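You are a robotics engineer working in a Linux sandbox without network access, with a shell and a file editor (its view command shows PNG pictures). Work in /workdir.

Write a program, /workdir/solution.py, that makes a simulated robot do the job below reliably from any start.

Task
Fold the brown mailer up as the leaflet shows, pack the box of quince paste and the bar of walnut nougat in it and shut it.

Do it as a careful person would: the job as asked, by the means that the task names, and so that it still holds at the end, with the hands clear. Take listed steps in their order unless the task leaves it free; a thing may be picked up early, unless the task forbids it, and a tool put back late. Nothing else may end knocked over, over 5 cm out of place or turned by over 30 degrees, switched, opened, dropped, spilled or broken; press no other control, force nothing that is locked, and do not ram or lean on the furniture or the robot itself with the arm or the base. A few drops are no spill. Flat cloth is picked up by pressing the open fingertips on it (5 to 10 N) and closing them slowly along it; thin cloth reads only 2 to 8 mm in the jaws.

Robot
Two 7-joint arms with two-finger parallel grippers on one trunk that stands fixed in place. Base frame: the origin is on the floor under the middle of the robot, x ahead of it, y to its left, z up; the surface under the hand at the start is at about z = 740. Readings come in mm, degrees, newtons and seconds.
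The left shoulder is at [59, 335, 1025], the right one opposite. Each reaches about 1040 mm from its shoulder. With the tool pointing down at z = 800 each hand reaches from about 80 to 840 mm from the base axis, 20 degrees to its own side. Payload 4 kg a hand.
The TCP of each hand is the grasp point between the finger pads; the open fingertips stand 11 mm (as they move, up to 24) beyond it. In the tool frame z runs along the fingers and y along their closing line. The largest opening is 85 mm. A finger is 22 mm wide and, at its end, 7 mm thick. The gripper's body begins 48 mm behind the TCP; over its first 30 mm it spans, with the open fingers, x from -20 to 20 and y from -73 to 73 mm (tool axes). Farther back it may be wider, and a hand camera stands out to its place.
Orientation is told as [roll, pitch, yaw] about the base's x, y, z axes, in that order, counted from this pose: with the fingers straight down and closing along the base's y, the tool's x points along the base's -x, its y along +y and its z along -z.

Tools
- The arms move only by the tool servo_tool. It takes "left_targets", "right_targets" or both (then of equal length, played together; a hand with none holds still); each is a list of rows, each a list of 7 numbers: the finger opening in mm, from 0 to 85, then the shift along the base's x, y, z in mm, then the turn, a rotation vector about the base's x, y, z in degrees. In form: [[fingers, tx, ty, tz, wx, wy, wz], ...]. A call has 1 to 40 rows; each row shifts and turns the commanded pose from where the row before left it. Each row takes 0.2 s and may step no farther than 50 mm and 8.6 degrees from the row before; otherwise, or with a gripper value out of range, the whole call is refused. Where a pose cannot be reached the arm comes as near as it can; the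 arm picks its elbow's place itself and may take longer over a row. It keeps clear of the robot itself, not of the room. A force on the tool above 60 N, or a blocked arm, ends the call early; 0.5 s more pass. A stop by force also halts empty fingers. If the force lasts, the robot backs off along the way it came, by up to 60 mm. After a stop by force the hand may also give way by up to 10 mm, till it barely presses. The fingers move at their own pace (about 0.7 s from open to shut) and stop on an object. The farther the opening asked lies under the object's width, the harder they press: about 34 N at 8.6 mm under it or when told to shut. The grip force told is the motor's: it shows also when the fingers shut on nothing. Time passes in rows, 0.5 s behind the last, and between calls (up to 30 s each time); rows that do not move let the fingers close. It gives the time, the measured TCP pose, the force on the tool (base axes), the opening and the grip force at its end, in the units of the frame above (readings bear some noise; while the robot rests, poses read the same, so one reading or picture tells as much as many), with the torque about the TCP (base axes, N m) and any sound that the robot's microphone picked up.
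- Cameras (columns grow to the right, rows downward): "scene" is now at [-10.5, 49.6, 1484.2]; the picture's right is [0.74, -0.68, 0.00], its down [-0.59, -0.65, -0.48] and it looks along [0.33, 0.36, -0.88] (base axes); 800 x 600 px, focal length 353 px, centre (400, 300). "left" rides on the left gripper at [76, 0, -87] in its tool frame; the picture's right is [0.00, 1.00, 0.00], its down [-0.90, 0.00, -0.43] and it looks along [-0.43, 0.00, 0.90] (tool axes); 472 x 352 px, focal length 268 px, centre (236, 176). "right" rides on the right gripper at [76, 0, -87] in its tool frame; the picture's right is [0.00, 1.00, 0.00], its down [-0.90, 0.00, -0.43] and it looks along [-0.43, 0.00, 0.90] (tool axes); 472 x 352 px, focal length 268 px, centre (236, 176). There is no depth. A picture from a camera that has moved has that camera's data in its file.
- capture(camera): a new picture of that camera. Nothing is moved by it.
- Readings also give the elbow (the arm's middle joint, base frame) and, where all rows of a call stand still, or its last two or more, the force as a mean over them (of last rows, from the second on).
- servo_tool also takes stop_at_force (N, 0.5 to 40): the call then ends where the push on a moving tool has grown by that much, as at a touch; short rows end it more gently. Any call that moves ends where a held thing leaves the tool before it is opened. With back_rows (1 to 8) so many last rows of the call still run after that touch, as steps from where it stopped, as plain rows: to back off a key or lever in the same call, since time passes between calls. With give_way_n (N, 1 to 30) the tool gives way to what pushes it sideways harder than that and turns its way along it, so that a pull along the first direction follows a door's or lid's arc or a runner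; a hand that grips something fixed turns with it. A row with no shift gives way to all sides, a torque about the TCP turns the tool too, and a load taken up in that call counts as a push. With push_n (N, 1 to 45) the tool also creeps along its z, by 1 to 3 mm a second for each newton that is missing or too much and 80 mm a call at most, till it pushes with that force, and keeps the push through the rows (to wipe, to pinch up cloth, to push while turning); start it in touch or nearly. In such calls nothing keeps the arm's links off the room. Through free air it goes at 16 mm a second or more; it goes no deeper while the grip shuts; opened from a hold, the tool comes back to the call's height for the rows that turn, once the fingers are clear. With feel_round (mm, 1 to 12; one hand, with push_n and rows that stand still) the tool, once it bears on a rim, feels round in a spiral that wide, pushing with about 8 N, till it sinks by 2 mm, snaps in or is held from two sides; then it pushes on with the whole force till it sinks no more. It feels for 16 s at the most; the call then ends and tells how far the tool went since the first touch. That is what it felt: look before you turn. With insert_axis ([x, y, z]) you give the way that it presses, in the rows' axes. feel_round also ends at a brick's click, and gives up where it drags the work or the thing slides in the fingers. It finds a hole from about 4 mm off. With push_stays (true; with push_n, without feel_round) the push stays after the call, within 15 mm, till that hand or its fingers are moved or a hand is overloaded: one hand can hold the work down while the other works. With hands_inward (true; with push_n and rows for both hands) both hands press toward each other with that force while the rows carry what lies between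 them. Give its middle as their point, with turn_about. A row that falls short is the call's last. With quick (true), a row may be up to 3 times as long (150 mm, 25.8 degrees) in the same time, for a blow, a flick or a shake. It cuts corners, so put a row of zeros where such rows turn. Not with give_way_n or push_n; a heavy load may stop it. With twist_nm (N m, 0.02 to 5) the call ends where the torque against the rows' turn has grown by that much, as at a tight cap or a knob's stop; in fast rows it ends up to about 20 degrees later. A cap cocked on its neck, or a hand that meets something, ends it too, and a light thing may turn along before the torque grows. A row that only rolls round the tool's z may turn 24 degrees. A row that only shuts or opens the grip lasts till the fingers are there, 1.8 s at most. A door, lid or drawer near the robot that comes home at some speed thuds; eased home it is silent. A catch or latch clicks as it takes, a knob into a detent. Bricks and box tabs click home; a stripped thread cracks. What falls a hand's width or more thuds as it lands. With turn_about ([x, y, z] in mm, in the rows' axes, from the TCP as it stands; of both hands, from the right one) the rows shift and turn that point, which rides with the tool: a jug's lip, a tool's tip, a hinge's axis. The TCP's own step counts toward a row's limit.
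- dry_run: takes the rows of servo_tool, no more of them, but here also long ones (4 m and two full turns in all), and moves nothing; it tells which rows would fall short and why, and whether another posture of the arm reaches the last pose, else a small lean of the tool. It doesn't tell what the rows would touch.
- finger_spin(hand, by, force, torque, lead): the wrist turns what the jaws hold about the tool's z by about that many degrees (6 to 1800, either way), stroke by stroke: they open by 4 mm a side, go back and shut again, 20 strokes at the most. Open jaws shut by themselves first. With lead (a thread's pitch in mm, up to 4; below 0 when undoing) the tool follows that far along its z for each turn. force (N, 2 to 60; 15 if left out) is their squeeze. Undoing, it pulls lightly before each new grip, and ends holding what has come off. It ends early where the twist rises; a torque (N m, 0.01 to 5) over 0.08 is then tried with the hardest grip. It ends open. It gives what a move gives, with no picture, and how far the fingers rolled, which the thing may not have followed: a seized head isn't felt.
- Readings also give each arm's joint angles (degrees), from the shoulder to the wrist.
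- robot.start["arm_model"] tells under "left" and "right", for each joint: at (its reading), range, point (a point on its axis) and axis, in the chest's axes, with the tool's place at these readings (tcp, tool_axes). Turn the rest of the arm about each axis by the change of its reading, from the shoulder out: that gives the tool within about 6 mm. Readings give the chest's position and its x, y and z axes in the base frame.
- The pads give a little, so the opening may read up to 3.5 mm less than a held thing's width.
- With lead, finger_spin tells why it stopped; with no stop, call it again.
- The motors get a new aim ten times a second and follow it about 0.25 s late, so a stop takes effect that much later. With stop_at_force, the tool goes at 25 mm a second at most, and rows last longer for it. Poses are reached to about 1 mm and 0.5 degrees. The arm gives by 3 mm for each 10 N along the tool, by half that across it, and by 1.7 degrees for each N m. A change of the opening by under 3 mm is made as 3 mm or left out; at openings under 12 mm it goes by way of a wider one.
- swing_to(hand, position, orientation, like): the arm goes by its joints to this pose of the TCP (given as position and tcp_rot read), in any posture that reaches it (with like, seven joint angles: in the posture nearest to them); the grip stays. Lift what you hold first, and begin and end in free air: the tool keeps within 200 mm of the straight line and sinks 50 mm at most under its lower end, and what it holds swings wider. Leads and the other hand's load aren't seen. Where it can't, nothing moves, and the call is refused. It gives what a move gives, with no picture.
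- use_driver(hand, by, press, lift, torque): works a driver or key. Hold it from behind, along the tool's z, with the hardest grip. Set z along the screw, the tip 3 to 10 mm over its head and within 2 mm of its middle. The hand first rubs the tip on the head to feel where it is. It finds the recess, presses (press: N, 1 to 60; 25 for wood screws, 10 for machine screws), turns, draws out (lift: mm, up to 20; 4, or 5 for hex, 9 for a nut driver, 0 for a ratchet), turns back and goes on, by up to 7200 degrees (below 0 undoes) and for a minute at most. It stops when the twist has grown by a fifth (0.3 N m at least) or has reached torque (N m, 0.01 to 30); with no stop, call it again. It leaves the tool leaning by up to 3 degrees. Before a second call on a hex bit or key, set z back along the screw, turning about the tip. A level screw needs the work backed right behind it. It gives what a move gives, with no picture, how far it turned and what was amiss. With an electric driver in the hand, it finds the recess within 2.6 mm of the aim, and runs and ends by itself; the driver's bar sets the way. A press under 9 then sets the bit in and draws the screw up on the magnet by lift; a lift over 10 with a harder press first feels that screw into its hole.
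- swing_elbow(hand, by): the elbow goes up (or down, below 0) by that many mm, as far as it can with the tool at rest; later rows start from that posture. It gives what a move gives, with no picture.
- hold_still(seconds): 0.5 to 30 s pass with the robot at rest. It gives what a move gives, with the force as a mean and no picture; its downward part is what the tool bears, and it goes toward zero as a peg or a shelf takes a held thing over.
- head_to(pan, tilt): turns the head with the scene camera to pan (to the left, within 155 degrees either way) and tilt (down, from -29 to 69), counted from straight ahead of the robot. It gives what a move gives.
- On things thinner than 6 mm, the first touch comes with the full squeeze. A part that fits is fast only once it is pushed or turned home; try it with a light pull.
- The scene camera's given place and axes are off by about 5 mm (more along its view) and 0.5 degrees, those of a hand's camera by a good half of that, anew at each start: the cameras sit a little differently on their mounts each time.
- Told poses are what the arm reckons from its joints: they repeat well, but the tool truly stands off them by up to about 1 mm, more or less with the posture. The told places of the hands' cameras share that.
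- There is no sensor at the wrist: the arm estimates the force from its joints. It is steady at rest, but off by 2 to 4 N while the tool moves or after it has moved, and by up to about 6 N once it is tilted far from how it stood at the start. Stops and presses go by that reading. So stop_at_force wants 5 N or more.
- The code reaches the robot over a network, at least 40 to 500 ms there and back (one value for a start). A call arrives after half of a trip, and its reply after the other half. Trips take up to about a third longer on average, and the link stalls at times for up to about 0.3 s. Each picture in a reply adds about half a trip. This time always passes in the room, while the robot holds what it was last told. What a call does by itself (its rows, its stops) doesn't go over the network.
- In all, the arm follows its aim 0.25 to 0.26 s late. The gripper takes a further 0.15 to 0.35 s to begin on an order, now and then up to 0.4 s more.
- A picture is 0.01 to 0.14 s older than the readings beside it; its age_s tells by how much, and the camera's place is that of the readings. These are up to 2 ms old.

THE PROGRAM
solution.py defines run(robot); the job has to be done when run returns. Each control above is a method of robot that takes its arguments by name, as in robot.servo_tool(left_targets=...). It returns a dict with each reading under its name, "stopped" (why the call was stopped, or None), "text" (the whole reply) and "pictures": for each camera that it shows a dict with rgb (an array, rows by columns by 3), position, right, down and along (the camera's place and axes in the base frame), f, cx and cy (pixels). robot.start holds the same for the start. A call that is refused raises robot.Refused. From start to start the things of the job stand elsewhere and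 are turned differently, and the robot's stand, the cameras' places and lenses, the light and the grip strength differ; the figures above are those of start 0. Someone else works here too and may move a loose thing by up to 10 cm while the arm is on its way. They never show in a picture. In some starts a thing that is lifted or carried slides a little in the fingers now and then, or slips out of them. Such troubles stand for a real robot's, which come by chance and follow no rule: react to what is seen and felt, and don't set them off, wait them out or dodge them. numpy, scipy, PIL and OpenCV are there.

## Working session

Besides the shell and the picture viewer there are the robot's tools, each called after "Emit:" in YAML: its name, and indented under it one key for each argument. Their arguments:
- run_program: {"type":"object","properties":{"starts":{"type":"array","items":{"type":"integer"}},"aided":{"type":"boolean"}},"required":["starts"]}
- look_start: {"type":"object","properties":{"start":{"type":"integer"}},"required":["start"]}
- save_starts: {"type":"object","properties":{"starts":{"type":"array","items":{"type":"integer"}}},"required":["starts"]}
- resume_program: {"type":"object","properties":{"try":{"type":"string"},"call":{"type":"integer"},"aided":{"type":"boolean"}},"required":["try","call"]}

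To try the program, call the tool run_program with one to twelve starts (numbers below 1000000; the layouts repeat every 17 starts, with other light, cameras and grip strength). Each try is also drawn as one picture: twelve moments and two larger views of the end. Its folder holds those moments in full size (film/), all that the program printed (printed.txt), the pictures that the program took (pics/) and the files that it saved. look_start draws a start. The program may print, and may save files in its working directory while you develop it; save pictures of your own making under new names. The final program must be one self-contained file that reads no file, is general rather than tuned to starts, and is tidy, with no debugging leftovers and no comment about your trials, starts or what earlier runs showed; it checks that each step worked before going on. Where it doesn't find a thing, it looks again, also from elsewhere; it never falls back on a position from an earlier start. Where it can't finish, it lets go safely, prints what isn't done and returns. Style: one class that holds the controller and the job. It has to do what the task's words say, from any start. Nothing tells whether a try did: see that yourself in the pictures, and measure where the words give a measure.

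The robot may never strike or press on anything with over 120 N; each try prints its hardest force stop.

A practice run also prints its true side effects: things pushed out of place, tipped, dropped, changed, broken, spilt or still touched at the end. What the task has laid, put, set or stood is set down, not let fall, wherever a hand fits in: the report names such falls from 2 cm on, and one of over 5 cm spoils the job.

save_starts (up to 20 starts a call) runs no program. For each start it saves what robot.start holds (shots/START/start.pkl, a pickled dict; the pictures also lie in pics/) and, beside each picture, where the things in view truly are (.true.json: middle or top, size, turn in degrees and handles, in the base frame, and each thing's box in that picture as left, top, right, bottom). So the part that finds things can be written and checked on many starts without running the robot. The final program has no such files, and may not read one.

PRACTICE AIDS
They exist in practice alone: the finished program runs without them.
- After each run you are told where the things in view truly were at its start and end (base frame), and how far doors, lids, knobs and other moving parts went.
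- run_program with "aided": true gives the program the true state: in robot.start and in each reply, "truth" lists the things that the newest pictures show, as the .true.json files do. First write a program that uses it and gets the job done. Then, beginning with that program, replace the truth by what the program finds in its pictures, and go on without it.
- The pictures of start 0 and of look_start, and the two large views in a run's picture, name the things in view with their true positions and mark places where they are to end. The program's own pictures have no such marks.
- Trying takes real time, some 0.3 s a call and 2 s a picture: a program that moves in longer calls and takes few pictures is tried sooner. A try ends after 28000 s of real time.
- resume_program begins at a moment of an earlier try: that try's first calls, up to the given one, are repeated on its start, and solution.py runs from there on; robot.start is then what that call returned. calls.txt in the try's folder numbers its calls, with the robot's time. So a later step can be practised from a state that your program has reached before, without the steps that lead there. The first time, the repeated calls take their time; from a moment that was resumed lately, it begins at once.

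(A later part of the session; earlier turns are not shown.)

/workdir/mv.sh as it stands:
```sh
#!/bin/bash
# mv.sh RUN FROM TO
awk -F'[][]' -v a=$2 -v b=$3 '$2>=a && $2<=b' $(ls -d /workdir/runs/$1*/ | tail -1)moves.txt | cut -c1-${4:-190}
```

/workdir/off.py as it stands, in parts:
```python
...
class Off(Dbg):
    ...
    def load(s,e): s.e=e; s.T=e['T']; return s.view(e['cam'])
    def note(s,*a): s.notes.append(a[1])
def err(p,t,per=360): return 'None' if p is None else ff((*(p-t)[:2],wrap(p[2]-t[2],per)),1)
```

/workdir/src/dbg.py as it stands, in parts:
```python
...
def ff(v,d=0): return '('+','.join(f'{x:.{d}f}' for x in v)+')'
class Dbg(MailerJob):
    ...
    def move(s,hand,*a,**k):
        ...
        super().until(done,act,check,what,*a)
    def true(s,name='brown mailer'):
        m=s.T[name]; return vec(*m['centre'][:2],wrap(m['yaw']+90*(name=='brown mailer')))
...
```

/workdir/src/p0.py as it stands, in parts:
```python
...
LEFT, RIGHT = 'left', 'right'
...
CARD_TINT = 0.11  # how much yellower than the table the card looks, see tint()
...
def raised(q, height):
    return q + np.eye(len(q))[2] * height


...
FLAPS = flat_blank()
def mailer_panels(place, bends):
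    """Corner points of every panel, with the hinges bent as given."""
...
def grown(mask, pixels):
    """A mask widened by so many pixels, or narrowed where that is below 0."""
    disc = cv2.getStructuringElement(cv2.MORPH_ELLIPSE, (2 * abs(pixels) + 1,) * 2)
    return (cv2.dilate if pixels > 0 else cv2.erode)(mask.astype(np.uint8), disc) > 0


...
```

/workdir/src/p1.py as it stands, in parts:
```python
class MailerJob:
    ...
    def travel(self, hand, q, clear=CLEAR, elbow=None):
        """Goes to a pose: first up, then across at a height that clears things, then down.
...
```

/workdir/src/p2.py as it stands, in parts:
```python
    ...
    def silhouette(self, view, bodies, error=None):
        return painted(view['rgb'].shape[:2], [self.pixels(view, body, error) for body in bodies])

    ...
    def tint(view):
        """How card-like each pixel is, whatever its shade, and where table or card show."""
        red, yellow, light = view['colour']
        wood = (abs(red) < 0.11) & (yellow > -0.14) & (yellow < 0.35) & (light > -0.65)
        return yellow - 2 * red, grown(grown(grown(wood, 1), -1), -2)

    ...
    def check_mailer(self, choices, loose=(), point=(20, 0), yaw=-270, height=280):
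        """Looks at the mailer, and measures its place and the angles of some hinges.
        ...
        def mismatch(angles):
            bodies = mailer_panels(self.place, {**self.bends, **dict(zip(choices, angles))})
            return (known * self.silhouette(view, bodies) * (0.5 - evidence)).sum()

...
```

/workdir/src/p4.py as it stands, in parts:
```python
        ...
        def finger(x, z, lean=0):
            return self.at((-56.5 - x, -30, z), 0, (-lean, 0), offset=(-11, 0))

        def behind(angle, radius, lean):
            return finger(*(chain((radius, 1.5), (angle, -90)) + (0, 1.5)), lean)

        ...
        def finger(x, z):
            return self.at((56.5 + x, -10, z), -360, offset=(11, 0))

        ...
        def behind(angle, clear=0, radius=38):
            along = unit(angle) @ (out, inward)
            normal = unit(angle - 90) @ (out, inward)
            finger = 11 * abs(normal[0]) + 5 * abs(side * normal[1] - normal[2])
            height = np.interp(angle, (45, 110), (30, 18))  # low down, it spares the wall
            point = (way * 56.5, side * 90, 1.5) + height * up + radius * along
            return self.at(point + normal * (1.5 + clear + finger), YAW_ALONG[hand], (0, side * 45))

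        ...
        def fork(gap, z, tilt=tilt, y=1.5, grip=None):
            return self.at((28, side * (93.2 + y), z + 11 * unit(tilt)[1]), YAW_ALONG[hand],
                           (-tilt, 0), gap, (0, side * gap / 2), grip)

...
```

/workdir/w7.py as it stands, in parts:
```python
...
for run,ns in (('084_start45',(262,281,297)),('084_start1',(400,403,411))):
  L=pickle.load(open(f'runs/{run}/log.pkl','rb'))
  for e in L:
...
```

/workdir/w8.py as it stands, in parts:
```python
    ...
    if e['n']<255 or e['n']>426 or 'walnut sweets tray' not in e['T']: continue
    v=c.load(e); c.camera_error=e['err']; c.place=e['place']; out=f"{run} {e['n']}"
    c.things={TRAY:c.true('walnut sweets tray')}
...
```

```bash
cd /workdir && ./mv.sh 093_start4 149 206 200; echo; ./mv.sh 092_start4 145 205 200 | sed -n '1,75p' | grep -n "latch\|hold_ears\|push" | head -40
```

```text
[149] check | d(-0.6,2.0,-0.5) B62 F71 rbe77 rfe80 L-21 SEEN rbe77 rfe76 F73 B62 L-20
[149] ---- lock the right wall
[150] swing l(-4.9,50.0,313.8) F(2,1,2) g85.3/0.0 | d(-1,2,-0) rfe80 lfe83(-54,27,-87,95,28,84,-125)
[151] pin:782 l(-5.9,50.2,14.8) F(1,1,2) g0.0/35.5 | d(-1,2,-0) rfe80 lfe83
[152] pin:783 l(-5.1,49.9,4.3) F(1,1,2) g0.0/35.7 | d(-1,2,-0) rfe80 lfe83
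[153] pin:785 l(-4.9,50.1,2.0) F(-5,3,40) g0.0/33.5 | d(-1,2,-0) rfe80 lfe83
[154] swing r(-0.0,-239.0,309.6) F(2,0,-1) g0.0/31.3 | d(0,2,-0) rfe80 lfe83(28,28,-28,68,12,87,126)
[155] fold_side_wall:1043 r(0.4,-240.7,119.8) F(1,2,1) g0.0/31.5 | d(0,2,-0) rfe80 lfe83
[156] lift_edge:801 r(1.0,-238.8,9.6) F(2,2,0) g0.0/31.3 | d(0,2,-0) rfe80 lfe83
[157] lift_edge:803 r(0.3,-239.3,0.4) F(-2,-0,6) g0.0/31.1 | d(0,2,-0) rfe80 lfe83
[158] lift_edge:807 r(1.5,-224.5,0.3) F(1,-9,9) g0.0/31.0 | d(0,2,-0) rfe80 lfe83
[159] lift_edge:807 r(1.5,-224.2,0.2) F(0,-13,10) g0.0/31.0 | d(0,2,-0) rfe80 lfe83
[159] edge | d(0,2,-0) rfe80 lfe83(0.4,131.0,11.1)
[160] lift_edge:812 r(1.7,-203.8,47.5) F(-1,-8,8) g0.0/31.1 | d(0,2,-0) rfe80 lfe83 rT11 rI37
[161] crease_side_wall:951 r(-0.2,-236.0,4.4) F(-0,1,1) g0.0/31.1 | d(0,2,-0) rfe80 lfe83 rI14
[162] crease_side_wall:952 r(-0.4,-168.7,81.2) F(1,0,0) g0.0/31.1 | d(0,3,-0) rfe80 lfe83 rO25 rT13 rI44
[163] crease_side_wall:954 r(-0.3,-80.0,101.9) F(1,0,3) g39.9/0.1 | d(0,3,-0) rbe80 rfe82 lfe83 rO71 rT12 rI53
[164] crease_side_wall:956 r(-0.3,-57.7,74.8) F(1,2,1) g48.1/0.6 | d(0,3,-0) rbe84 rfe85 lfe83 rO79 rT13 rI88
[165] crease_side_wall:958 r(-0.7,-63.9,66.3) F(-0,3,6) g39.3/1.5 | d(0,3,-0) rbe85 rfe88 lfe83 rO81 rT11 rI99
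[166] crease_side_wall:960 r(-1.3,-77.1,168.9) F(1,2,1) g60.9/0.0 | d(0,3,-0) rfe80 lfe83 rI50
[167] hold_ears:971 l(7.1,99.3,123.6) F(0,-1,1) g85.3/1.5 | d(0,3,-0) rfe80 lfe83 rO40 rI50
[168] hold_ears:972 l(8.2,98.6,65.8) F(2,1,8) g86.1/2.4 | d(0,3,-0) B65 lfe83 rI50
[169] hold_ears:973 l(5.4,98.1,54.7) F(1,1,11) g80.4/3.4 | d(0,3,-0) B84 F88 lfe83 rI50
[170] hold_ears:975 l(2.0,98.0,52.3) F(1,1,13) g72.5/2.9 | d(0,3,-0) B91 F90 lfe83 rI50 L-31 lW-3
[172] hold_ears:975 l(0.2,98.9,57.1) F(1,0,5) g58.8/0.3 | d(-1,3,-0) B80 F78 lfe82 rI50
[172] hold_ears:975 l(0.2,98.9,57.1) F(1,0,5) g58.8/0.3 | d(-1,3,-0) B80 F78 lfe82 rI50
[173] hold_ears:975 l(0.3,98.4,53.5) F(2,0,5) g42.4/0.1 | d(-1,3,-0) B87 F84 lfe82 rI50
[174] hold_ears:975 l(0.4,98.9,49.3) F(0,1,7) g30.9/0.1 | d(-1,3,-0) B87 F89 lfe82 rI50
[175] hold_ears:975 l(0.2,98.5,45.9) F(1,2,11) g19.5/0.0 | d(-1,3,-0) B90 F90 lfe82 rI50
[176] hold_ears:976 l(1.5,98.8,45.7) F(-0,2,21) g19.1/0.6 | d(-1,2,-0) B90 F91 lfe81 rI50
[177] latch_side_wall:997 r(27.9,-131.3,38.5) F(1,-4,3) g56.7/0.0 | d(-1,2,-0) B90 rfe82 lfe81 rO13 rT11 rI132
[178] latch_side_wall:998 r(27.6,-93.5,53.8) F(3,1,4) g56.7/0.0 | d(-1,2,-0) B90 rbe82 rfe83 lfe81 rO15 rI129
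[179] latch_side_wall:999 r(27.2,-94.9,53.0) F(2,1,1) g35.3/0.3 | d(-1,2,-0) B90 rbe82 rfe83 lfe81 rO15 rI125
[180] latch_side_wall:1000 r(26.4,-95.1,33.2) F(2,0,1) g31.3/0.1 | d(-1,2,-0) B90 rbe82 rfe83 lfe81 rO17 rI73
[181] latch_side_wall:1001 r(26.5,-95.1,20.2) F(1,2,2) g15.1/0.1 | d(-1,2,-0) B90 rbe83 rfe84 lfe81 rO18 rI73
[182] latch_side_wall:1003 l(-0.3,98.4,162.6) F(1,0,1) g20.4/0.1 | d(-1,3,-0) B70 F80 rbe83 rfe81 lfe81 rO22 rI71
[183] latch_side_wall:1005 r(26.8,-95.1,17.9) F(1,2,1) g8.4/0.0 | d(-1,5,-0) B69 F80 rbe82 rfe80 lfe81 rO23 rI67
[184] latch_side_wall:1007 r(27.8,-93.7,13.8) F(3,-1,4) g8.4/0.7 | d(-1,5,-0) B68 F80 rbe83 rfe81 lfe81 rO22 rI67
[185] latch_side_wall:1007 r(28.2,-94.3,10.2) F(-1,-2,7) g8.4/0.5 | d(-1,5,-0) B68 F80 rbe82 rfe80 lfe81 rO2 rI67
[186] latch_side_wall:1007 r(28.4,-94.3,9.7) F(-1,-3,14) g8.4/0.1 | d(-1,5,-0) B68 F80 rbe82 rfe80 lfe81 rI67
[187] latch_side_wall:1007 r(28.5,-94.3,9.6) F(-2,-3,21) g8.4/0.1 | d(-1,5,-0) B68 F80 rbe82 rfe80 lfe81 rI67
[188] latch_side_wall:1007 r(28.5,-94.3,9.5) F(-2,-3,29) g8.4/0.0 | d(-1,5,-0) B68 F80 rbe82 rfe80 lfe81 rI67
[189] latch_side_wall:1007 r(28.7,-94.6,9.4) F(-1,-2,35) g8.8/0.7 | d(-1,5,-0) B68 F80 rbe82 rfe80 lfe81 rI67
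[190] latch_side_wall:1007 r(28.7,-94.5,9.3) F(-1,-3,43) g8.8/1.3 | d(-1,5,-0) B68 F80 rbe82 rfe80 lfe81 rI67
[191] latch_side_wall:1011 r(29.0,-96.9,8.2) F(1,-3,43) g14.5/11.0 | d(-1,5,-0) B67 F81 rfe79 lfe81 rI67
[192] latch_side_wall:1011 r(28.9,-91.8,9.4) F(-0,4,44) g3.1/30.3 | d(-1,5,-0) B67 F80 rbe87 rfe84 lfe81 rI67
[193] latch_side_wall:1011 r(30.5,-94.9,7.7) F(2,-2,46) g14.5/3.5 | d(0,5,-1) B66 F82 rbe87 rfe82 lfe81 rI67
[194] latch_side_wall:1011 r(29.4,-92.3,9.0) F(1,0,47) g3.1/14.3 | d(0,5,-1) B66 F81 rbe87 rfe84 lfe81 rI67
[195] latch_side_wall:1011 r(29.8,-95.6,7.6) F(-3,-3,49) g12.8/5.3 | d(-1,4,-1) B65 F81 rbe87 rfe82 lfe81 rI67
[196] latch_side_wall:1015 r(27.1,-105.6,30.0) F(1,-1,1) g29.6/0.0 | d(-5,15,-1) B65 F81 lfe81 rO-3 rI67
[197] latch_side_wall:1016 r(27.7,-105.7,129.9) F(0,0,1) g29.6/0.6 | d(-5,15,-1) B65 F82 rfe73 lfe83 rO-8 rI67
[198] park_right:336 r(27.7,-105.6,130.3) F(1,1,1) g29.6/0.1 | d(-5,15,-1) B65 F82 rfe73 lfe83 rO-8 rI67
[199] park_right:337 r(27.8,-255.6,130.6) F(1,3,1) g29.6/0.8 | d(-6,-136,-0) B65 F82 rfe73 lfe65 rO-8 rI67
[200] park_right:338 r(28.7,-254.6,309.6) F(3,-1,2) g29.6/0.1 | d(24,-173,-4) F79 lbe74 rfe63 lfe65 rO6 rI66 heard: thud
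[201] swing r(-79.7,-729.6,309.8) F(1,2,1) g29.6/0.0 | d(24,-173,-4) B55 F79 lbe74 rfe63 lfe65 rO6(-104,11,-85,100,11,79,127)
[202] park_right:338 r(-80.5,-730.0,310.3) F(2,3,-2) g0.0/34.9 | d(24,-173,-4) B55 F79 lbe74 rfe63 lfe65 rO6
[203] look:573 l(-0.1,98.3,300.3) F(0,-1,0) g20.4/0.2 | d(24,-173,-4) B55 F79 lbe74 rfe63 lfe65
[204] swing l(10.5,-85.3,286.6) F(1,1,2) g20.4/0.0 | d(24,-173,-4) B55 F79 lbe74 rfe63 lfe65 rO6(-24,33,-80,89,32,86,33)
[205] look:573 l(9.9,-84.6,299.9) F(1,0,1) g85.3/0.0 | d(24,-173,-4) B55 F79 lbe74 rfe63 lfe65 rO6
[206] check | d(-27.0,-178.0,3.9) B55 F79 rO6 L-20 SEEN rO-36 rI-19 F92 B95 L4
[206] ---- lock the right wall

27:[169] hold_ears:970 l(8.4,98.6,122.9) F(2,-2,2) g85.7/0.3 | d(-1,2,-1) rfe80 lfe84 rO48 rT3 rI48
28:[170] hold_ears:971 l(9.3,99.0,65.1) F(1,1,9) g86.3/2.4 | d(-1,2,-1) B64 lfe84 rT3 rI48
29:[171] hold_ears:972 l(6.5,98.1,54.6) F(2,2,12) g78.3/3.5 | d(-1,2,-1) B84 F88 lfe85 rT3 rI48 L-24
30:[172] hold_ears:974 l(3.4,98.1,51.9) F(1,1,16) g72.0/3.7 | d(-1,2,-1) B91 F90 lfe86 rT3 rI48 L-33 lW-4
31:[173] hold_ears:974 l(4.3,97.9,50.8) F(4,1,18) g61.1/4.7 | d(-1,2,-1) B92 F86 lfe85 rT3 rI48 L-32 lW-4
32:[174] hold_ears:974 l(0.2,98.4,41.2) F(3,3,9) g45.6/0.0 | d(-2,2,-1) B91 F92 lfe84 rT3 rI48
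33:[175] hold_ears:974 l(0.3,98.3,43.2) F(-2,0,24) g33.2/4.6 | d(-2,2,-1) B91 F92 lfe84 rT3 rI48
34:[176] hold_ears:974 l(0.7,98.7,44.9) F(-5,1,41) g19.5/3.3 | d(-2,2,-1) B92 F92 lfe84 rT3 rI48
35:[177] hold_ears:975 l(0.8,98.7,45.0) F(-2,0,24) g18.9/0.1 | d(-2,2,-1) B92 F92 lfe84 rT3 rI48
36:[178] latch_side_wall:996 r(27.6,-130.9,38.4) F(2,-1,2) g56.7/0.8 | d(-2,2,-1) B92 rbe88 rfe88 lfe84 rO57 rT5 rI63
37:[179] latch_side_wall:997 r(27.8,-94.3,54.6) F(1,2,3) g56.7/0.7 | d(-2,2,-1) rbe90 rfe90 lfe84 rO89 rT8 rI79
38:[180] latch_side_wall:998 r(27.9,-94.8,54.1) F(2,2,2) g35.3/0.7 | d(-2,2,-1) B92 rbe90 rfe90 lfe84 rO90 rT11 rI112
39:[181] latch_side_wall:999 r(27.3,-95.4,34.9) F(3,2,4) g31.3/0.4 | d(-2,2,-1) B92 rbe90 rfe90 lfe84 rO90 rT14 rI138
40:[182] latch_side_wall:1000 r(27.6,-92.1,29.3) F(-0,2,13) g16.8/10.8 | d(-2,2,-1) B91 rbe90 rfe90 lfe84 rO90 rT39 rI130
41:[184] latch_side_wall:1002 l(0.2,98.5,170.1) F(2,0,1) g20.4/0.1 | d(-3,0,0) B91 F91 rbe90 rfe90 rO90 rT46 rI125
42:[184] latch_side_wall:1002 l(0.2,98.5,170.1) F(2,0,1) g20.4/0.1 | d(-3,0,0) B91 F91 rbe90 rfe90 rO90 rT46 rI125
43:[185] latch_side_wall:1004 r(28.6,-92.6,22.5) F(2,1,9) g9.2/16.0 | d(-3,2,0) B91 F91 rbe90 rfe90 rO90 rT59 rI121
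44:[186] latch_side_wall:1006 r(28.9,-92.1,22.1) F(-1,-3,17) g9.2/15.8 | d(-2,3,0) B91 F91 rbe90 rfe90 rO90 rT60 rI120
45:[187] latch_side_wall:1006 r(29.0,-92.1,21.4) F(0,-2,22) g9.2/16.4 | d(-2,3,0) B91 F91 rbe90 rfe90 rO90 rT60 rI119
46:[188] latch_side_wall:1006 r(29.2,-92.2,20.7) F(-2,-3,29) g9.2/16.3 | d(-2,3,0) B91 F91 rbe90 rfe90 rO90 rT61 rI119
47:[189] latch_side_wall:1006 r(29.3,-92.2,19.8) F(-1,-2,36) g9.7/16.7 | d(-2,3,0) B91 F91 rbe90 rfe90 rO90 rT67 rI113
48:[190] latch_side_wall:1006 r(29.4,-92.1,19.3) F(-1,-2,42) g9.7/16.9 | d(-2,3,0) B91 F91 rbe90 rfe90 rO90 rT68 rI112
49:[191] latch_side_wall:1010 r(27.8,-90.1,16.9) F(-1,1,39) g13.7/0.3 | d(-2,3,0) B91 F91 rbe90 rfe90 rO90 rT70 rI107
50:[192] latch_side_wall:1010 r(27.7,-91.6,16.1) F(0,-0,39) g9.2/24.5 | d(-2,3,0) B84 F87 rbe90 rfe90 rO90 rT81 rI100 heard: click, click
51:[193] latch_side_wall:1010 r(28.7,-89.5,15.2) F(1,1,37) g13.2/0.0 | d(-2,4,1) B88 F88 rbe90 rfe90 rO90 rT91 rI89
52:[194] latch_side_wall:1014 r(27.9,-104.4,32.0) F(1,0,2) g30.4/0.2 | d(-4,2,1) B88 F88 rbe90 rfe90 rO90 rT90 rI89
53:[195] latch_side_wall:1015 r(27.6,-104.2,130.2) F(2,0,2) g30.4/0.1 | d(-4,2,1) B88 F88 rbe90 rfe90 rO90 rT90 rI89
```

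```bash
cd /workdir && head -12 runs/093_start3/printed.txt | cut -c1-250; ./mv.sh 093_start3 112 120 260
```

```text
[11] spots | d(1,2,0) (298.0,-70.0,451.0,245.0,0.0)
[73] calibrated | d(-0.1,2.0,-0.4) (-1.5,-3.1,2.5,-0.2,0.3,-0.2)
[95] check | d(-0.1,-0.9,-0.2) F78 lfe-14 SEEN F80 lfe-12
[96] SWING REFUSED l(30.1,19.1,280.6) F(1,0,0) g84.8/0.1 | d(-0,-1,-0) rfe-14 lfe-14(-29,29,-59,85,24,81,-119)
[97] fold_back_wall:860 l(247.8,-9.0,278.7) F(1,1,1) g0.0/21.8 | d(-0,-1,-0)  !!Noneleft hand out of reach, approached as far as the arm can: row 34 (row 34: joint 4, 6 at its end (1 is at the shoulder); short by 10.0 mm and 8.0 degrees)
[97] SWING REFUSED r(-87.7,-734.3,310.0) F(2,0,2) g0.0/30.0 | d(-0,-1,-0) (-104,10,-85,100,11,79,127)
[98] pin:782 r(-27.5,-48.7,263.6) F(1,-1,1) g0.0/30.0 | d(-0,-1,-0) rfe-14 lfe-14 !!Noneright hand out of reach, approached as far as the arm can: row 18 (row 18: the arm would meet the other arm; short by 38.0 mm and 4.0 degrees)
A try to fold the back wall broke off: the right hand did not end at [432. 240. 757.]
[106] check | d(-0.4,-0.3,0.1) B0 F78 L-0 SEEN B-1 L1 F81 T-0
[106] RETRY fold the back wall
[106] SWING REFUSED l(39.0,25.3,300.0) F(1,0,0) g84.8/0.1 | d(-0,-0,0) rfe-14 lfe-14(-33,33,-70,82,31,86,-123)
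[107] fold_back_wall:860 l(246.5,-8.8,281.2) F(2,-0,-1) g0.0/24.7 | d(-0,-0,0)  !!Noneleft hand out of reach, approached as far as the arm can: row 33 (row 33: joint 4, 6 at its end (1 is at the shoulder); short by 4.0 mm and 3.0 degrees)
[112] swing r(-85.1,-734.3,310.0) F(0,-0,0) g0.0/29.9 | d(-0,-0,0) (-103,11,-85,100,11,80,127)
[113] park_right:338 r(-84.7,-733.7,310.3) F(0,1,0) g0.0/30.2 | d(-0,-0,0) 
[114] swing l(40.2,25.6,286.0) F(1,0,0) g0.0/24.5 | d(-0,-0,0) rfe-14 lfe-14(-33,33,-69,82,31,86,-122)
[115] look:573 l(40.3,24.4,300.7) F(1,1,1) g85.2/0.1 | d(-0,-0,0) rfe-14 lfe-14
[116] check | d(-0.4,-0.1,0.0) B0 F78 L-0 SEEN B-1 L0 F81 T-0
[116] ---- fold the back wall
[116] SWING REFUSED l(40.4,24.6,300.7) F(1,1,1) g85.2/0.1 | d(-0,-0,0) F78 rfe-14 lfe-14(-32,33,-69,82,31,86,-122)
[117] fold_back_wall:860 l(247.4,-8.7,279.3) F(-0,-1,1) g0.0/29.8 | d(-0,-0,0) F78 !!Noneleft hand out of reach, approached as far as the arm can: row 34 (row 34: joint 4, 6 at its end (1 is at the shoulder); short by 9.0 mm and 8.0 degrees)
[117] SWING REFUSED r(-85.5,-733.4,310.2) F(1,-0,2) g0.0/30.2 | d(-0,-0,0) F78(-104,10,-85,100,11,79,127)
[118] pin:782 r(-24.6,-49.2,261.9) F(-0,-0,-0) g0.0/29.7 | d(-0,-0,0) F78 rfe-14 lfe-14 !!Noneright hand out of reach, approached as far as the arm can: row 18 (row 18: the arm would meet the other arm; short by 41.0 mm and 4.0 degrees)
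[119] park_right:336 r(-25.0,-49.5,262.8) F(1,-1,-0) g0.0/29.7 | d(-0,-0,0) F78 rfe-14 lfe-14
[120] park_right:337 r(-17.7,-200.1,263.0) F(1,-2,1) g0.0/29.2 | d(-0,-0,0) F78 rfe-14
```

```bash
cd /workdir && for d in runs/0[6-9]*; do [ -f $d/moves.txt ] && awk -v d=${d:5} '/ edge .*\(.*,1[23][0-9]\.[0-9],/{print d, $0} /crease_side_wall:9[0-9]* .*,(6[0-9])\.[0-9]\) F/{print d,$0} /hold_ears.*,12[0-9]\.[0-9]\) F/{print d,$0}' $d/moves.txt | sed -E 's/ (l|r)[fb]e-?[0-9]+//g' | cut -c1-150; done | tail -50
```

```text
078_start45 [220] edge | d(-0,2,0)(0.1,131.1,9.8)
078_start45 [226] crease_side_wall:948 r(-0.6,-61.9,67.4) F(-2,-0,9) g39.6/1 | d(1,2,0) rO94 rT14 rI88
078_start45 [228] hold_ears:958 l(-1.1,96.0,121.4) F(1,-1,-0) g66.0/0 | d(1,2,0) rO49 rT4 rI45
082_start45 [167] edge | d(0,3,0)(-0.1,129.7,11.2)
082_start45 [173] crease_side_wall:955 r(0.1,-62.7,64.0) F(-0,-1,3) g38.4/0 | d(0,3,0) rO91 rT13 rI98
082_start45 [223] edge | d(-1,0,0) rT93 L-18(-0.2,132.5,9.5)
082_start45 [229] crease_side_wall:955 l(0.5,63.6,63.0) F(1,0,2) g38.4/1 | d(-0,0,0) lO83 rT93 lT10 rI88 lI102
084_start1 [298] edge | d(-1,2,-0) F68(-0.1,131.4,11.1)
084_start1 [304] crease_side_wall:955 r(0.4,-62.6,63.2) F(-0,0,3) g38.0/0 | d(-1,2,-0) F68 rO94 rT13 rI98
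084_start1 [306] hold_ears:968 l(6.0,99.2,121.9) F(1,-1,0) g78.8/0 | d(-1,2,-0) rO50 rI49
084_start1 [352] edge | d(-3,-0,0) B88(-0.4,133.5,10.5)
084_start1 [358] crease_side_wall:955 l(0.3,63.7,64.0) F(0,0,3) g39.2/0 | d(-3,1,0) B87 lO84 lT11 lI100
084_start45 [159] edge | d(0,1,-0)(-0.0,130.3,11.2)
084_start45 [165] crease_side_wall:955 r(-0.0,-63.4,64.2) F(-2,-1,4) g39.2/0 | d(0,1,-0) rO92 rT13 rI97
084_start45 [167] hold_ears:968 l(6.6,99.0,121.6) F(1,-0,-2) g85.6/0 | d(0,1,-0) rO49 rI49
084_start45 [217] edge | d(1,-0,0) B88 L-21(-0.3,132.1,11.1)
084_start45 [223] crease_side_wall:955 l(0.4,63.8,64.1) F(1,-3,2) g38.4/0 | d(1,-0,0) lO89 lT15 lI95
092_start4 [161] edge | d(-1,2,-1)(0.3,131.2,11.2)
092_start4 [167] crease_side_wall:957 r(-0.9,-63.9,64.2) F(2,1,3) g38.9/1.1 | d(-1,2,-1) rO92 rT14 rI98
092_start4 [169] hold_ears:970 l(8.4,98.6,122.9) F(2,-2,2) g85.7/0.3 | d(-1,2,-1) rO48 rT3 rI48
092_start4 [216] edge | d(-3,1,0) B88 L-20(-0.4,133.4,10.4)
092_start4 [222] crease_side_wall:957 l(0.6,63.1,63.2) F(0,0,4) g38.0/0.6 | d(-3,1,0) lO89 lT18 lI93
093_start4 [159] edge | d(0,2,-0)(0.4,131.0,11.1)
093_start4 [165] crease_side_wall:958 r(-0.7,-63.9,66.3) F(-0,3,6) g39.3/1.5 | d(0,3,-0) rO81 rT11 rI99
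093_start4 [167] hold_ears:971 l(7.1,99.3,123.6) F(0,-1,1) g85.3/1.5 | d(0,3,-0) rO40 rI50
093_start4 [216] edge | d(-36,-178,5) B55 F79 rO6 rI66(3.0,128.5,0.7)
093_start4 [221] edge | d(-36,-178,5) B55 F79 rO6 rI66(3.0,128.5,0.4)
093_start4 [226] edge | d(-36,-178,5) B55 F79 rO6 rI66(3.0,128.5,-0.0)
093_start4 [231] edge | d(-36,-178,5) B55 F79 rO6 rI66(3.0,128.5,-1.2)
093_start4 [254] edge | d(-2,-79,14) F92 rO-14 rI59(-0.7,128.5,7.6)
093_start4 [259] edge | d(-2,-80,14) F91 rO-15 lO2 rI59(-1.6,128.5,8.7)
093_start4 [264] edge | d(-2,-80,14) F91 rO-15 lO2 rI59(-1.5,128.5,6.4)
093_start4 [269] edge | d(-2,-80,14) F91 rO-14 rI59(-1.5,128.5,5.7)
```

```bash
cd /workdir && ./mv.sh 092_start4 157 169 170 | sed -E 's/ (l|r)[fb]e-?[0-9]+//g'; ./mv.sh 092_start4 200 240 170 | grep -v "swing\|park\|look"
```

```text
[157] fold_side_wall:1042 r(-0.1,-240.6,120.2) F(1,1,-1) g0.0/31.0 | d(-1,2,-1)
[158] lift_edge:800 r(0.4,-237.1,9.9) F(0,1,2) g0.0/31.4 | d(-1,2,-1)
[159] lift_edge:802 r(0.9,-237.7,0.3) F(1,-1,6) g0.0/30.9 | d(-1,2,-1)
[160] lift_edge:806 r(1.6,-224.7,0.3) F(0,-9,9) g0.0/31.3 | d(-1,2,-1)
[161] lift_edge:806 r(1.6,-224.4,0.2) F(-0,-13,11) g0.0/30.9 | d(-1,2,-1)
[161] edge | d(-1,2,-1)(0.3,131.2,11.2)
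[162] lift_edge:811 r(1.9,-204.1,47.1) F(-0,-10,9) g0.0/31.0 | d(-1,2,-1) rT10 rI37
[163] crease_side_wall:950 r(-0.3,-235.5,4.6) F(2,2,2) g0.0/31.8 | d(-1,2,-1) rI14
[164] crease_side_wall:951 r(0.1,-168.3,82.0) F(1,0,2) g0.0/30.7 | d(-1,2,-1) rO29 rT12 rI40
[165] crease_side_wall:953 r(-0.4,-79.3,102.3) F(-1,0,2) g40.3/0.1 | d(-1,2,-1) rO81 rT10 rI37
[166] crease_side_wall:955 r(-0.2,-56.8,76.8) F(1,2,5) g48.3/0.7 | d(-1,2,-1) rO93 rT15 rI68
[167] crease_side_wall:957 r(-0.9,-63.9,64.2) F(2,1,3) g38.9/1.1 | d(-1,2,-1) rO92 rT14 rI98
[168] crease_side_wall:959 r(-0.6,-77.1,169.3) F(1,2,0) g60.9/0.1 | d(-1,2,-1) rO48 rT3 rI48
[169] hold_ears:970 l(8.4,98.6,122.9) F(2,-2,2) g85.7/0.3 | d(-1,2,-1) rO48 rT3 rI48
[204] check | d(-1.6,2.4,-0.3) L-20 T-1 SEEN L-24 T1
[204] ---- lock the left wall
[205] fold_side_wall:1044 l(-0.4,300.1,269.7) F(-0,2,2) g0.0/35.2 | d(-2,2,-0) B88 lfe84 L-20
[207] hold_wall:1022 r(0.1,-89.8,110.5) F(0,2,-0) g30.0/0.0 | d(-2,2,-0) B88 lfe84 L-20
[208] hold_wall:1023 r(0.1,-90.0,30.3) F(-0,1,0) g30.0/0.0 | d(-2,2,-0) B88 lfe84 L-20
[209] hold_wall:1024 r(0.5,-90.2,30.6) F(1,2,0) g9.7/44.0 | d(-3,-1,-0) B88 lfe84 L-20
[210] hold_wall:1029 r(0.2,-89.4,30.6) F(1,2,0) g9.7/44.2 | d(-3,1,0) B88 lfe84 L-20
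[211] hold_wall:1030 r(0.9,-88.6,30.8) F(-7,-5,30) g9.7/43.4 | d(-2,1,0) B88 lfe84 L-20
[213] fold_side_wall:1046 l(0.3,239.5,140.2) F(-0,-1,-0) g0.0/35.6 | d(-3,-0,0) B88 L-20
[214] lift_edge:800 l(0.9,237.1,10.0) F(0,1,2) g0.0/35.0 | d(-3,-0,0) B88 L-20
[215] lift_edge:802 l(1.3,237.4,-0.4) F(-0,1,8) g0.0/35.2 | d(-3,1,0) B88 L-20
[216] lift_edge:806 l(1.2,226.6,-0.5) F(2,15,6) g0.0/35.3 | d(-3,1,0) B88 L-20
[216] edge | d(-3,1,0) B88 L-20(-0.4,133.4,10.4)
[217] lift_edge:811 l(0.7,204.9,47.6) F(1,9,8) g0.0/35.4 | d(-3,-0,0) B88 lT11 lI38
[218] crease_side_wall:950 l(0.3,234.9,3.7) F(-0,0,1) g0.0/35.2 | d(-3,-0,0) B88 lI15 L-20
[219] crease_side_wall:951 l(0.5,169.9,81.2) F(1,2,1) g0.0/35.1 | d(-3,1,0) B87 lO26 lT14 lI43
[220] crease_side_wall:953 l(0.8,79.1,101.8) F(2,0,4) g39.9/0.4 | d(-3,1,0) lbe88 lfe88 lO78 lT11 lI46
[221] crease_side_wall:955 l(0.4,56.7,75.0) F(2,2,4) g48.1/0.1 | d(-3,1,0) lbe90 lfe90 lO90 lT19 lI70
[222] crease_side_wall:957 l(0.6,63.1,63.2) F(0,0,4) g38.0/0.6 | d(-3,1,0) lbe89 lfe90 lO89 lT18 lI93
[223] crease_side_wall:959 l(1.3,76.7,168.5) F(2,-0,2) g60.5/0.0 | d(-2,1,0) B86 lT6 lI46 L-20
[224] latch_side_wall:996 l(29.8,129.9,38.2) F(2,0,3) g56.7/0.5 | d(-2,1,0) lbe85 lfe86 lO56 lT9 lI64
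[225] latch_side_wall:997 l(28.8,94.3,53.3) F(1,2,3) g56.7/0.7 | d(-2,1,0) B87 lbe90 lfe90 lO90 lT12 lI75
[226] latch_side_wall:998 l(28.8,95.8,53.8) F(1,3,3) g34.4/2.2 | d(-2,1,0) B87 lbe90 lfe90 lO90 lT13 lI109
[228] latch_side_wall:999 l(27.6,95.4,33.6) F(1,2,3) g30.4/1.2 | d(-2,1,0) B87 lbe90 lfe90 lO90 lT13 lI136
[228] latch_side_wall:999 l(27.6,95.4,33.6) F(1,2,3) g30.4/1.2 | d(-2,1,0) B87 lbe90 lfe90 lO90 lT13 lI136
[229] latch_side_wall:1000 l(28.1,95.2,24.2) F(2,-0,8) g15.5/5.6 | d(-2,1,0) B87 lbe90 lfe90 lO90 lT45 lI126
[230] latch_side_wall:1004 l(28.0,96.1,21.3) F(0,1,8) g9.2/13.8 | d(-2,1,0) B87 lbe90 lfe90 lO90 lT59 lI120
[231] latch_side_wall:1006 l(27.9,96.0,20.6) F(-2,0,17) g9.2/14.6 | d(-2,1,0) B87 lbe90 lfe90 lO90 lT60 lI120
[232] latch_side_wall:1006 l(28.0,95.9,19.9) F(-1,2,26) g9.2/14.4 | d(-2,1,0) B87 lbe90 lfe90 lO90 lT61 lI118
[233] latch_side_wall:1006 l(28.2,96.2,17.7) F(-2,1,32) g9.7/15.4 | d(-2,1,0) B87 lbe90 lfe90 lO90 lT81 lI100 heard: click, click
[234] latch_side_wall:1010 l(26.7,94.4,15.3) F(-0,1,32) g12.8/0.5 | d(-2,1,0) lbe90 lfe90 lO90 lT89 lI92
[235] latch_side_wall:1014 l(27.7,105.4,31.0) F(2,-0,-0) g29.6/0.0 | d(-2,1,0) lbe90 lfe90 lO90 lT88 lI92
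[236] latch_side_wall:1015 l(27.7,105.8,130.7) F(2,-1,-0) g29.6/0.1 | d(-2,1,0) lT88 lI92 L-20
[237] let_go_of_wall:1035 r(1.5,-89.1,29.2) F(2,1,15) g9.7/43.4 | d(-2,1,0) lT88 lI92 L-20
[238] let_go_of_wall:1036 r(-0.6,-91.3,17.8) F(0,2,0) g26.0/0.1 | d(-2,1,0) lT88 lI92 L-20
[239] let_go_of_wall:1037 r(-0.7,-90.7,149.3) F(0,2,-1) g26.5/0.0 | d(-2,1,0) lbe90 lfe90 lO90 lT88 lI92 L-20
```

```bash
cd /workdir && cat > sub.py <<'E'
def sub(f,a,b):
    f='/workdir/src/'+f+'.py'; s=open(f).read(); assert s.count(a)==1,(f,a,s.count(a)); open(f,'w').write(s.replace(a,b))
E
python - <<'E'
from sub import sub
sub('p4',"self.travel(LEFT, finger(200, 280), elbow=60)","self.travel(LEFT, finger(195, 220), elbow=60)")
sub('p4',"self.move(LEFT, finger(241, 150))","self.move(LEFT, finger(241, 90))")
sub('p4',"""        self.move(hand, raised(behind(50, back=70), 50), behind(46, back=70), behind(46), mm=20)
        self.move(hand, *map(behind, (55, 65, 75, 83, 91)), mm=6)
""","""        self.move(hand, raised(behind(50, back=70), 50), behind(36, 15, back=70), behind(36, 15),
                  mm=20)
        self.move(hand, *map(behind, (46, 55, 65, 75, 83, 91)), mm=6)
""")
sub('p4',"""        self.move(hand, fork(10, 12, grip=8.3), mm=0.5)
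""","""        self.move(hand, fork(10, 12, grip=8.3), mm=0.5)
        if self.reading[hand + '_gripper_force'] < 2:
            raise RuntimeError('the wall is not between the jaws')
""")
sub('p2',"""        def mismatch(angles):
            bodies = mailer_panels(self.place, {**self.bends, **dict(zip(choices, angles))})
            return (known * self.silhouette(view, bodies) * (0.5 - evidence)).sum()

        self.bends.update(zip(choices, min(product(*choices.values()), key=mismatch)))
""","""        def match(place, angles=()):
            bodies = mailer_panels(place, {**self.bends, **dict(zip(choices, angles))})
            return (known * self.silhouette(view, bodies) * (evidence - 0.5)).sum()

        for _ in range(3):
            self.bends.update(zip(choices, max(product(*choices.values()),
                                               key=lambda angles: match(self.place, angles))))
            place = self.place
            for step, count in ((40, 3), (15, 1), (6, 1)):
                shifts = np.arange(-count, count + 1) * step
                place = max(place + list(product(shifts, shifts, (-step / 3, 0, step / 3))),
                            key=match)
            self.note('match', (match(self.place), match(place), *(place - self.place)))
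            if match(place) - match(self.place) < 0.15 * match(place):
                break
            self.place = place  # it was pushed aside
""")
E
cat off.py | head -40; cat w10.py
```

```text
"""offline harness"""
import pickle,glob,sys,time,numpy as np
exec(''.join(open(f).read() for f in sorted(glob.glob('src/p[0-9].py'))+['src/dbg.py']))
class Off(Dbg):
    def __init__(s): s.camera_error=np.zeros(6); s.place=np.zeros(3); s.bends=dict.fromkeys(FLAPS,0.); s.notes=[]
    def call(s,control,**kw): return {'pictures':{s.e['cam']:s.e['pic']}}
    def load(s,e): s.e=e; s.T=e['T']; return s.view(e['cam'])
    def note(s,*a): s.notes.append(a[1])
def err(p,t,per=360): return 'None' if p is None else ff((*(p-t)[:2],wrap(p[2]-t[2],per)),1)
from off import *
import json
c=Off(); c.on_top=np.ones(PLAN.shape[:2],bool)
rows=[]
for n in map(int,sys.argv[1:]):
    S=pickle.load(open(f'shots/{n}/start.pkl','rb')); cam='right'
    d=json.load(open(f'shots/{n}/pics/000_{cam}.true.json')); T={t['name']:t for t in (d if isinstance(d,list) else d.get('things',d))}
    if QUINCE in T and NOUGAT in T:
        v=c.load(dict(cam=cam,pic=S['pictures'][cam],T=T)); c.place=c.true(QUINCE); c.things={TRAY:c.true(NOUGAT)}
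        c.on_top=np.linalg.norm(PLAN-(c.place[:2]+c.things[TRAY][:2])/2,axis=2)<170
        out=f'{n}'
        for name in (NOUGAT,QUINCE):
            px=c.pixels(v,block(name,c.true(name),4)); full=(px.min()>0)&(px[:,0].max()<472)&(px[:,1].max()<352)&~((px[:,1]>205)&(abs(px[:,0]-236)>90)).any()
            if full: c.notes=[]; p=c.find_thing(v,name); out+=f" {name[7:8]} {c.notes[0]:.2f} {err(p,c.true(name),180)}"
        rows.append(out)
print(' | '.join(rows))
```

```bash
cd /workdir && cat > w12.py <<'E'
from off import *
c=Off(); rng=np.random.default_rng(0)
for run in sys.argv[1:]:
    L=pickle.load(open(f'runs/{run}/log.pkl','rb'))
    checks={int(l[1:l.index(']')]) for l in open(f'runs/{run}/moves.txt') if '] check' in l}
    for e in L:
        if e['n'] not in checks: continue
        v=c.load(e); c.camera_error=e['err']; c.look=lambda *a:v
        true=c.true(); out=f"{run} {e['n']}"
        tb={k:(c.T['brown mailer '+k]['now'] if 'brown mailer '+k in e['seen'] else e['bends'][k]) for k in FLAPS}
        for shift in ((0,0,0),np.r_[rng.uniform(-75,75,2),rng.uniform(-15,15)]):
            c.bends={k:x+rng.normal(0,3) for k,x in tb.items()}; c.place=(e['place'] if not np.any(shift) else true+shift).copy(); c.notes=[]; t=time.time()
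            c.check_mailer({},['lid'])
            m=c.notes[0]; out+=f" | from{ff(shift)} gain {(m[1]-m[0])/m[1]:.2f} n{len(c.notes)-1} err{err(c.place,true)} {time.time()-t:.1f}s"
        print(out)
E
python w12.py 092_start4 093_start4
```

```text
092_start4 73 | from(0,0,0) gain 0.00 n1 err(-0.4,-0.8,0.8) 0.6s | from(21,-35,-14) gain 0.55 n2 err(-1.9,-0.2,0.7) 0.8s
092_start4 109 | from(0,0,0) gain 0.03 n1 err(0.2,-1.5,0.5) 0.5s | from(-28,-2,12) gain 0.41 n2 err(2.3,-0.0,0.5) 0.8s
092_start4 130 | from(0,0,0) gain 0.03 n1 err(3.2,0.6,0.3) 0.5s | from(19,64,-2) gain 0.67 n2 err(0.3,0.6,0.4) 0.7s
092_start4 151 | from(0,0,0) gain 0.02 n1 err(2.3,-1.7,0.7) 0.4s | from(65,-69,7) gain 0.47 n2 err(-0.3,-2.9,1.1) 0.7s
092_start4 204 | from(0,0,0) gain 0.04 n1 err(0.4,-1.8,-0.3) 0.5s | from(-53,-14,12) gain 0.85 n2 err(5.9,-3.3,0.5) 0.8s
092_start4 248 | from(0,0,0) gain 0.02 n1 err(5.9,-0.4,-0.1) 0.5s | from(64,37,11) gain 0.47 n2 err(7.0,-2.2,1.1) 0.7s
092_start4 283 | from(0,0,0) gain 0.00 n1 err(4.0,-1.3,0.2) 0.5s | from(-16,56,-1) gain 0.64 n2 err(2.2,-1.9,0.4) 0.9s
092_start4 299 | from(0,0,0) gain 0.02 n1 err(0.5,-0.9,-0.4) 0.6s | from(-18,-26,15) gain 0.26 n2 err(86.5,-25.4,40.4) 0.9s
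092_start4 330 | from(0,0,0) gain 0.35 n2 err(-2.0,-2.2,1.8) 0.8s | from(30,-31,8) gain 0.18 n2 err(-1.0,-1.5,2.1) 0.8s
092_start4 360 | from(0,0,0) gain 0.22 n2 err(3.3,-1.5,-0.2) 0.8s | from(60,-62,6) gain 2.07 n2 err(-0.7,-1.9,-0.2) 0.8s
092_start4 382 | from(0,0,0) gain 0.26 n2 err(2.2,-3.5,0.5) 1.1s | from(-24,-39,10) gain 0.94 n2 err(-2.9,-0.6,-0.5) 0.9s
092_start4 404 | from(0,0,0) gain 0.21 n2 err(2.8,-1.6,0.0) 0.8s | from(62,48,-10) gain 0.36 n2 err(3.8,-0.3,-0.1) 0.8s
093_start4 72 | from(0,0,0) gain 0.00 n1 err(-1.9,-0.1,0.4) 0.5s | from(-59,19,-3) gain 0.68 n2 err(-2.4,-0.3,0.5) 0.7s
093_start4 107 | from(0,0,0) gain 0.06 n1 err(2.4,-0.4,0.9) 0.5s | from(20,43,3) gain 0.40 n2 err(1.8,-0.7,1.1) 0.8s
093_start4 128 | from(0,0,0) gain 0.03 n1 err(0.0,1.5,0.6) 0.5s | from(-63,56,13) gain 1.00 n2 err(0.4,0.8,0.8) 0.8s
093_start4 149 | from(0,0,0) gain 0.01 n1 err(-0.1,-3.7,0.8) 0.5s | from(2,-46,8) gain 0.17 n2 err(0.6,-2.2,0.4) 0.7s
093_start4 206 | from(0,0,0) gain 1.83 n3 err(19.1,-22.2,6.5) 1.1s | from(-42,-33,13) gain 0.49 n2 err(20.9,-22.2,6.8) 0.8s
093_start4 245 | from(0,0,0) gain 1.17 n2 err(6.3,-7.9,2.5) 0.9s | from(-48,-12,-4) gain 0.38 n2 err(3.2,-5.9,1.2) 0.8s
093_start4 281 | from(0,0,0) gain 0.40 n2 err(0.8,-4.2,0.6) 0.8s | from(43,-47,-6) gain 0.18 n2 err(2.1,-3.1,0.8) 1.0s
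```

```bash
cd /workdir && cat > w13.py <<'E'
from off import *
from PIL import Image
c=Off(); tiles=[]
run=sys.argv[1]; L=pickle.load(open(f'runs/{run}/log.pkl','rb'))
for e in L:
    if e['n'] not in map(int,sys.argv[2:]): continue
    v=c.load(e); c.camera_error=e['err']; tint,known=c.tint(v)
    tb={k:(c.T['brown mailer '+k]['now'] if 'brown mailer '+k in e['seen'] else e['bends'][k]) for k in FLAPS}
    sil=c.silhouette(v,mailer_panels(c.true(),tb))>0.5
    g=(np.clip(tint/CARD_TINT,-0.5,1.5)+0.5)/2*255; im=np.dstack([g,g,g]); im[~known]=(0,0,120); im[sil&~grown(sil,-1)]=(255,0,0)
    tiles.append(np.vstack([255*(np.asarray(v['rgb'])/255)**0.7,im]))
Image.fromarray(np.hstack(tiles).astype(np.uint8)).save('pics/a.png')
E
python w13.py 092_start4 248 299 330 360
```

```text
(no output)
```

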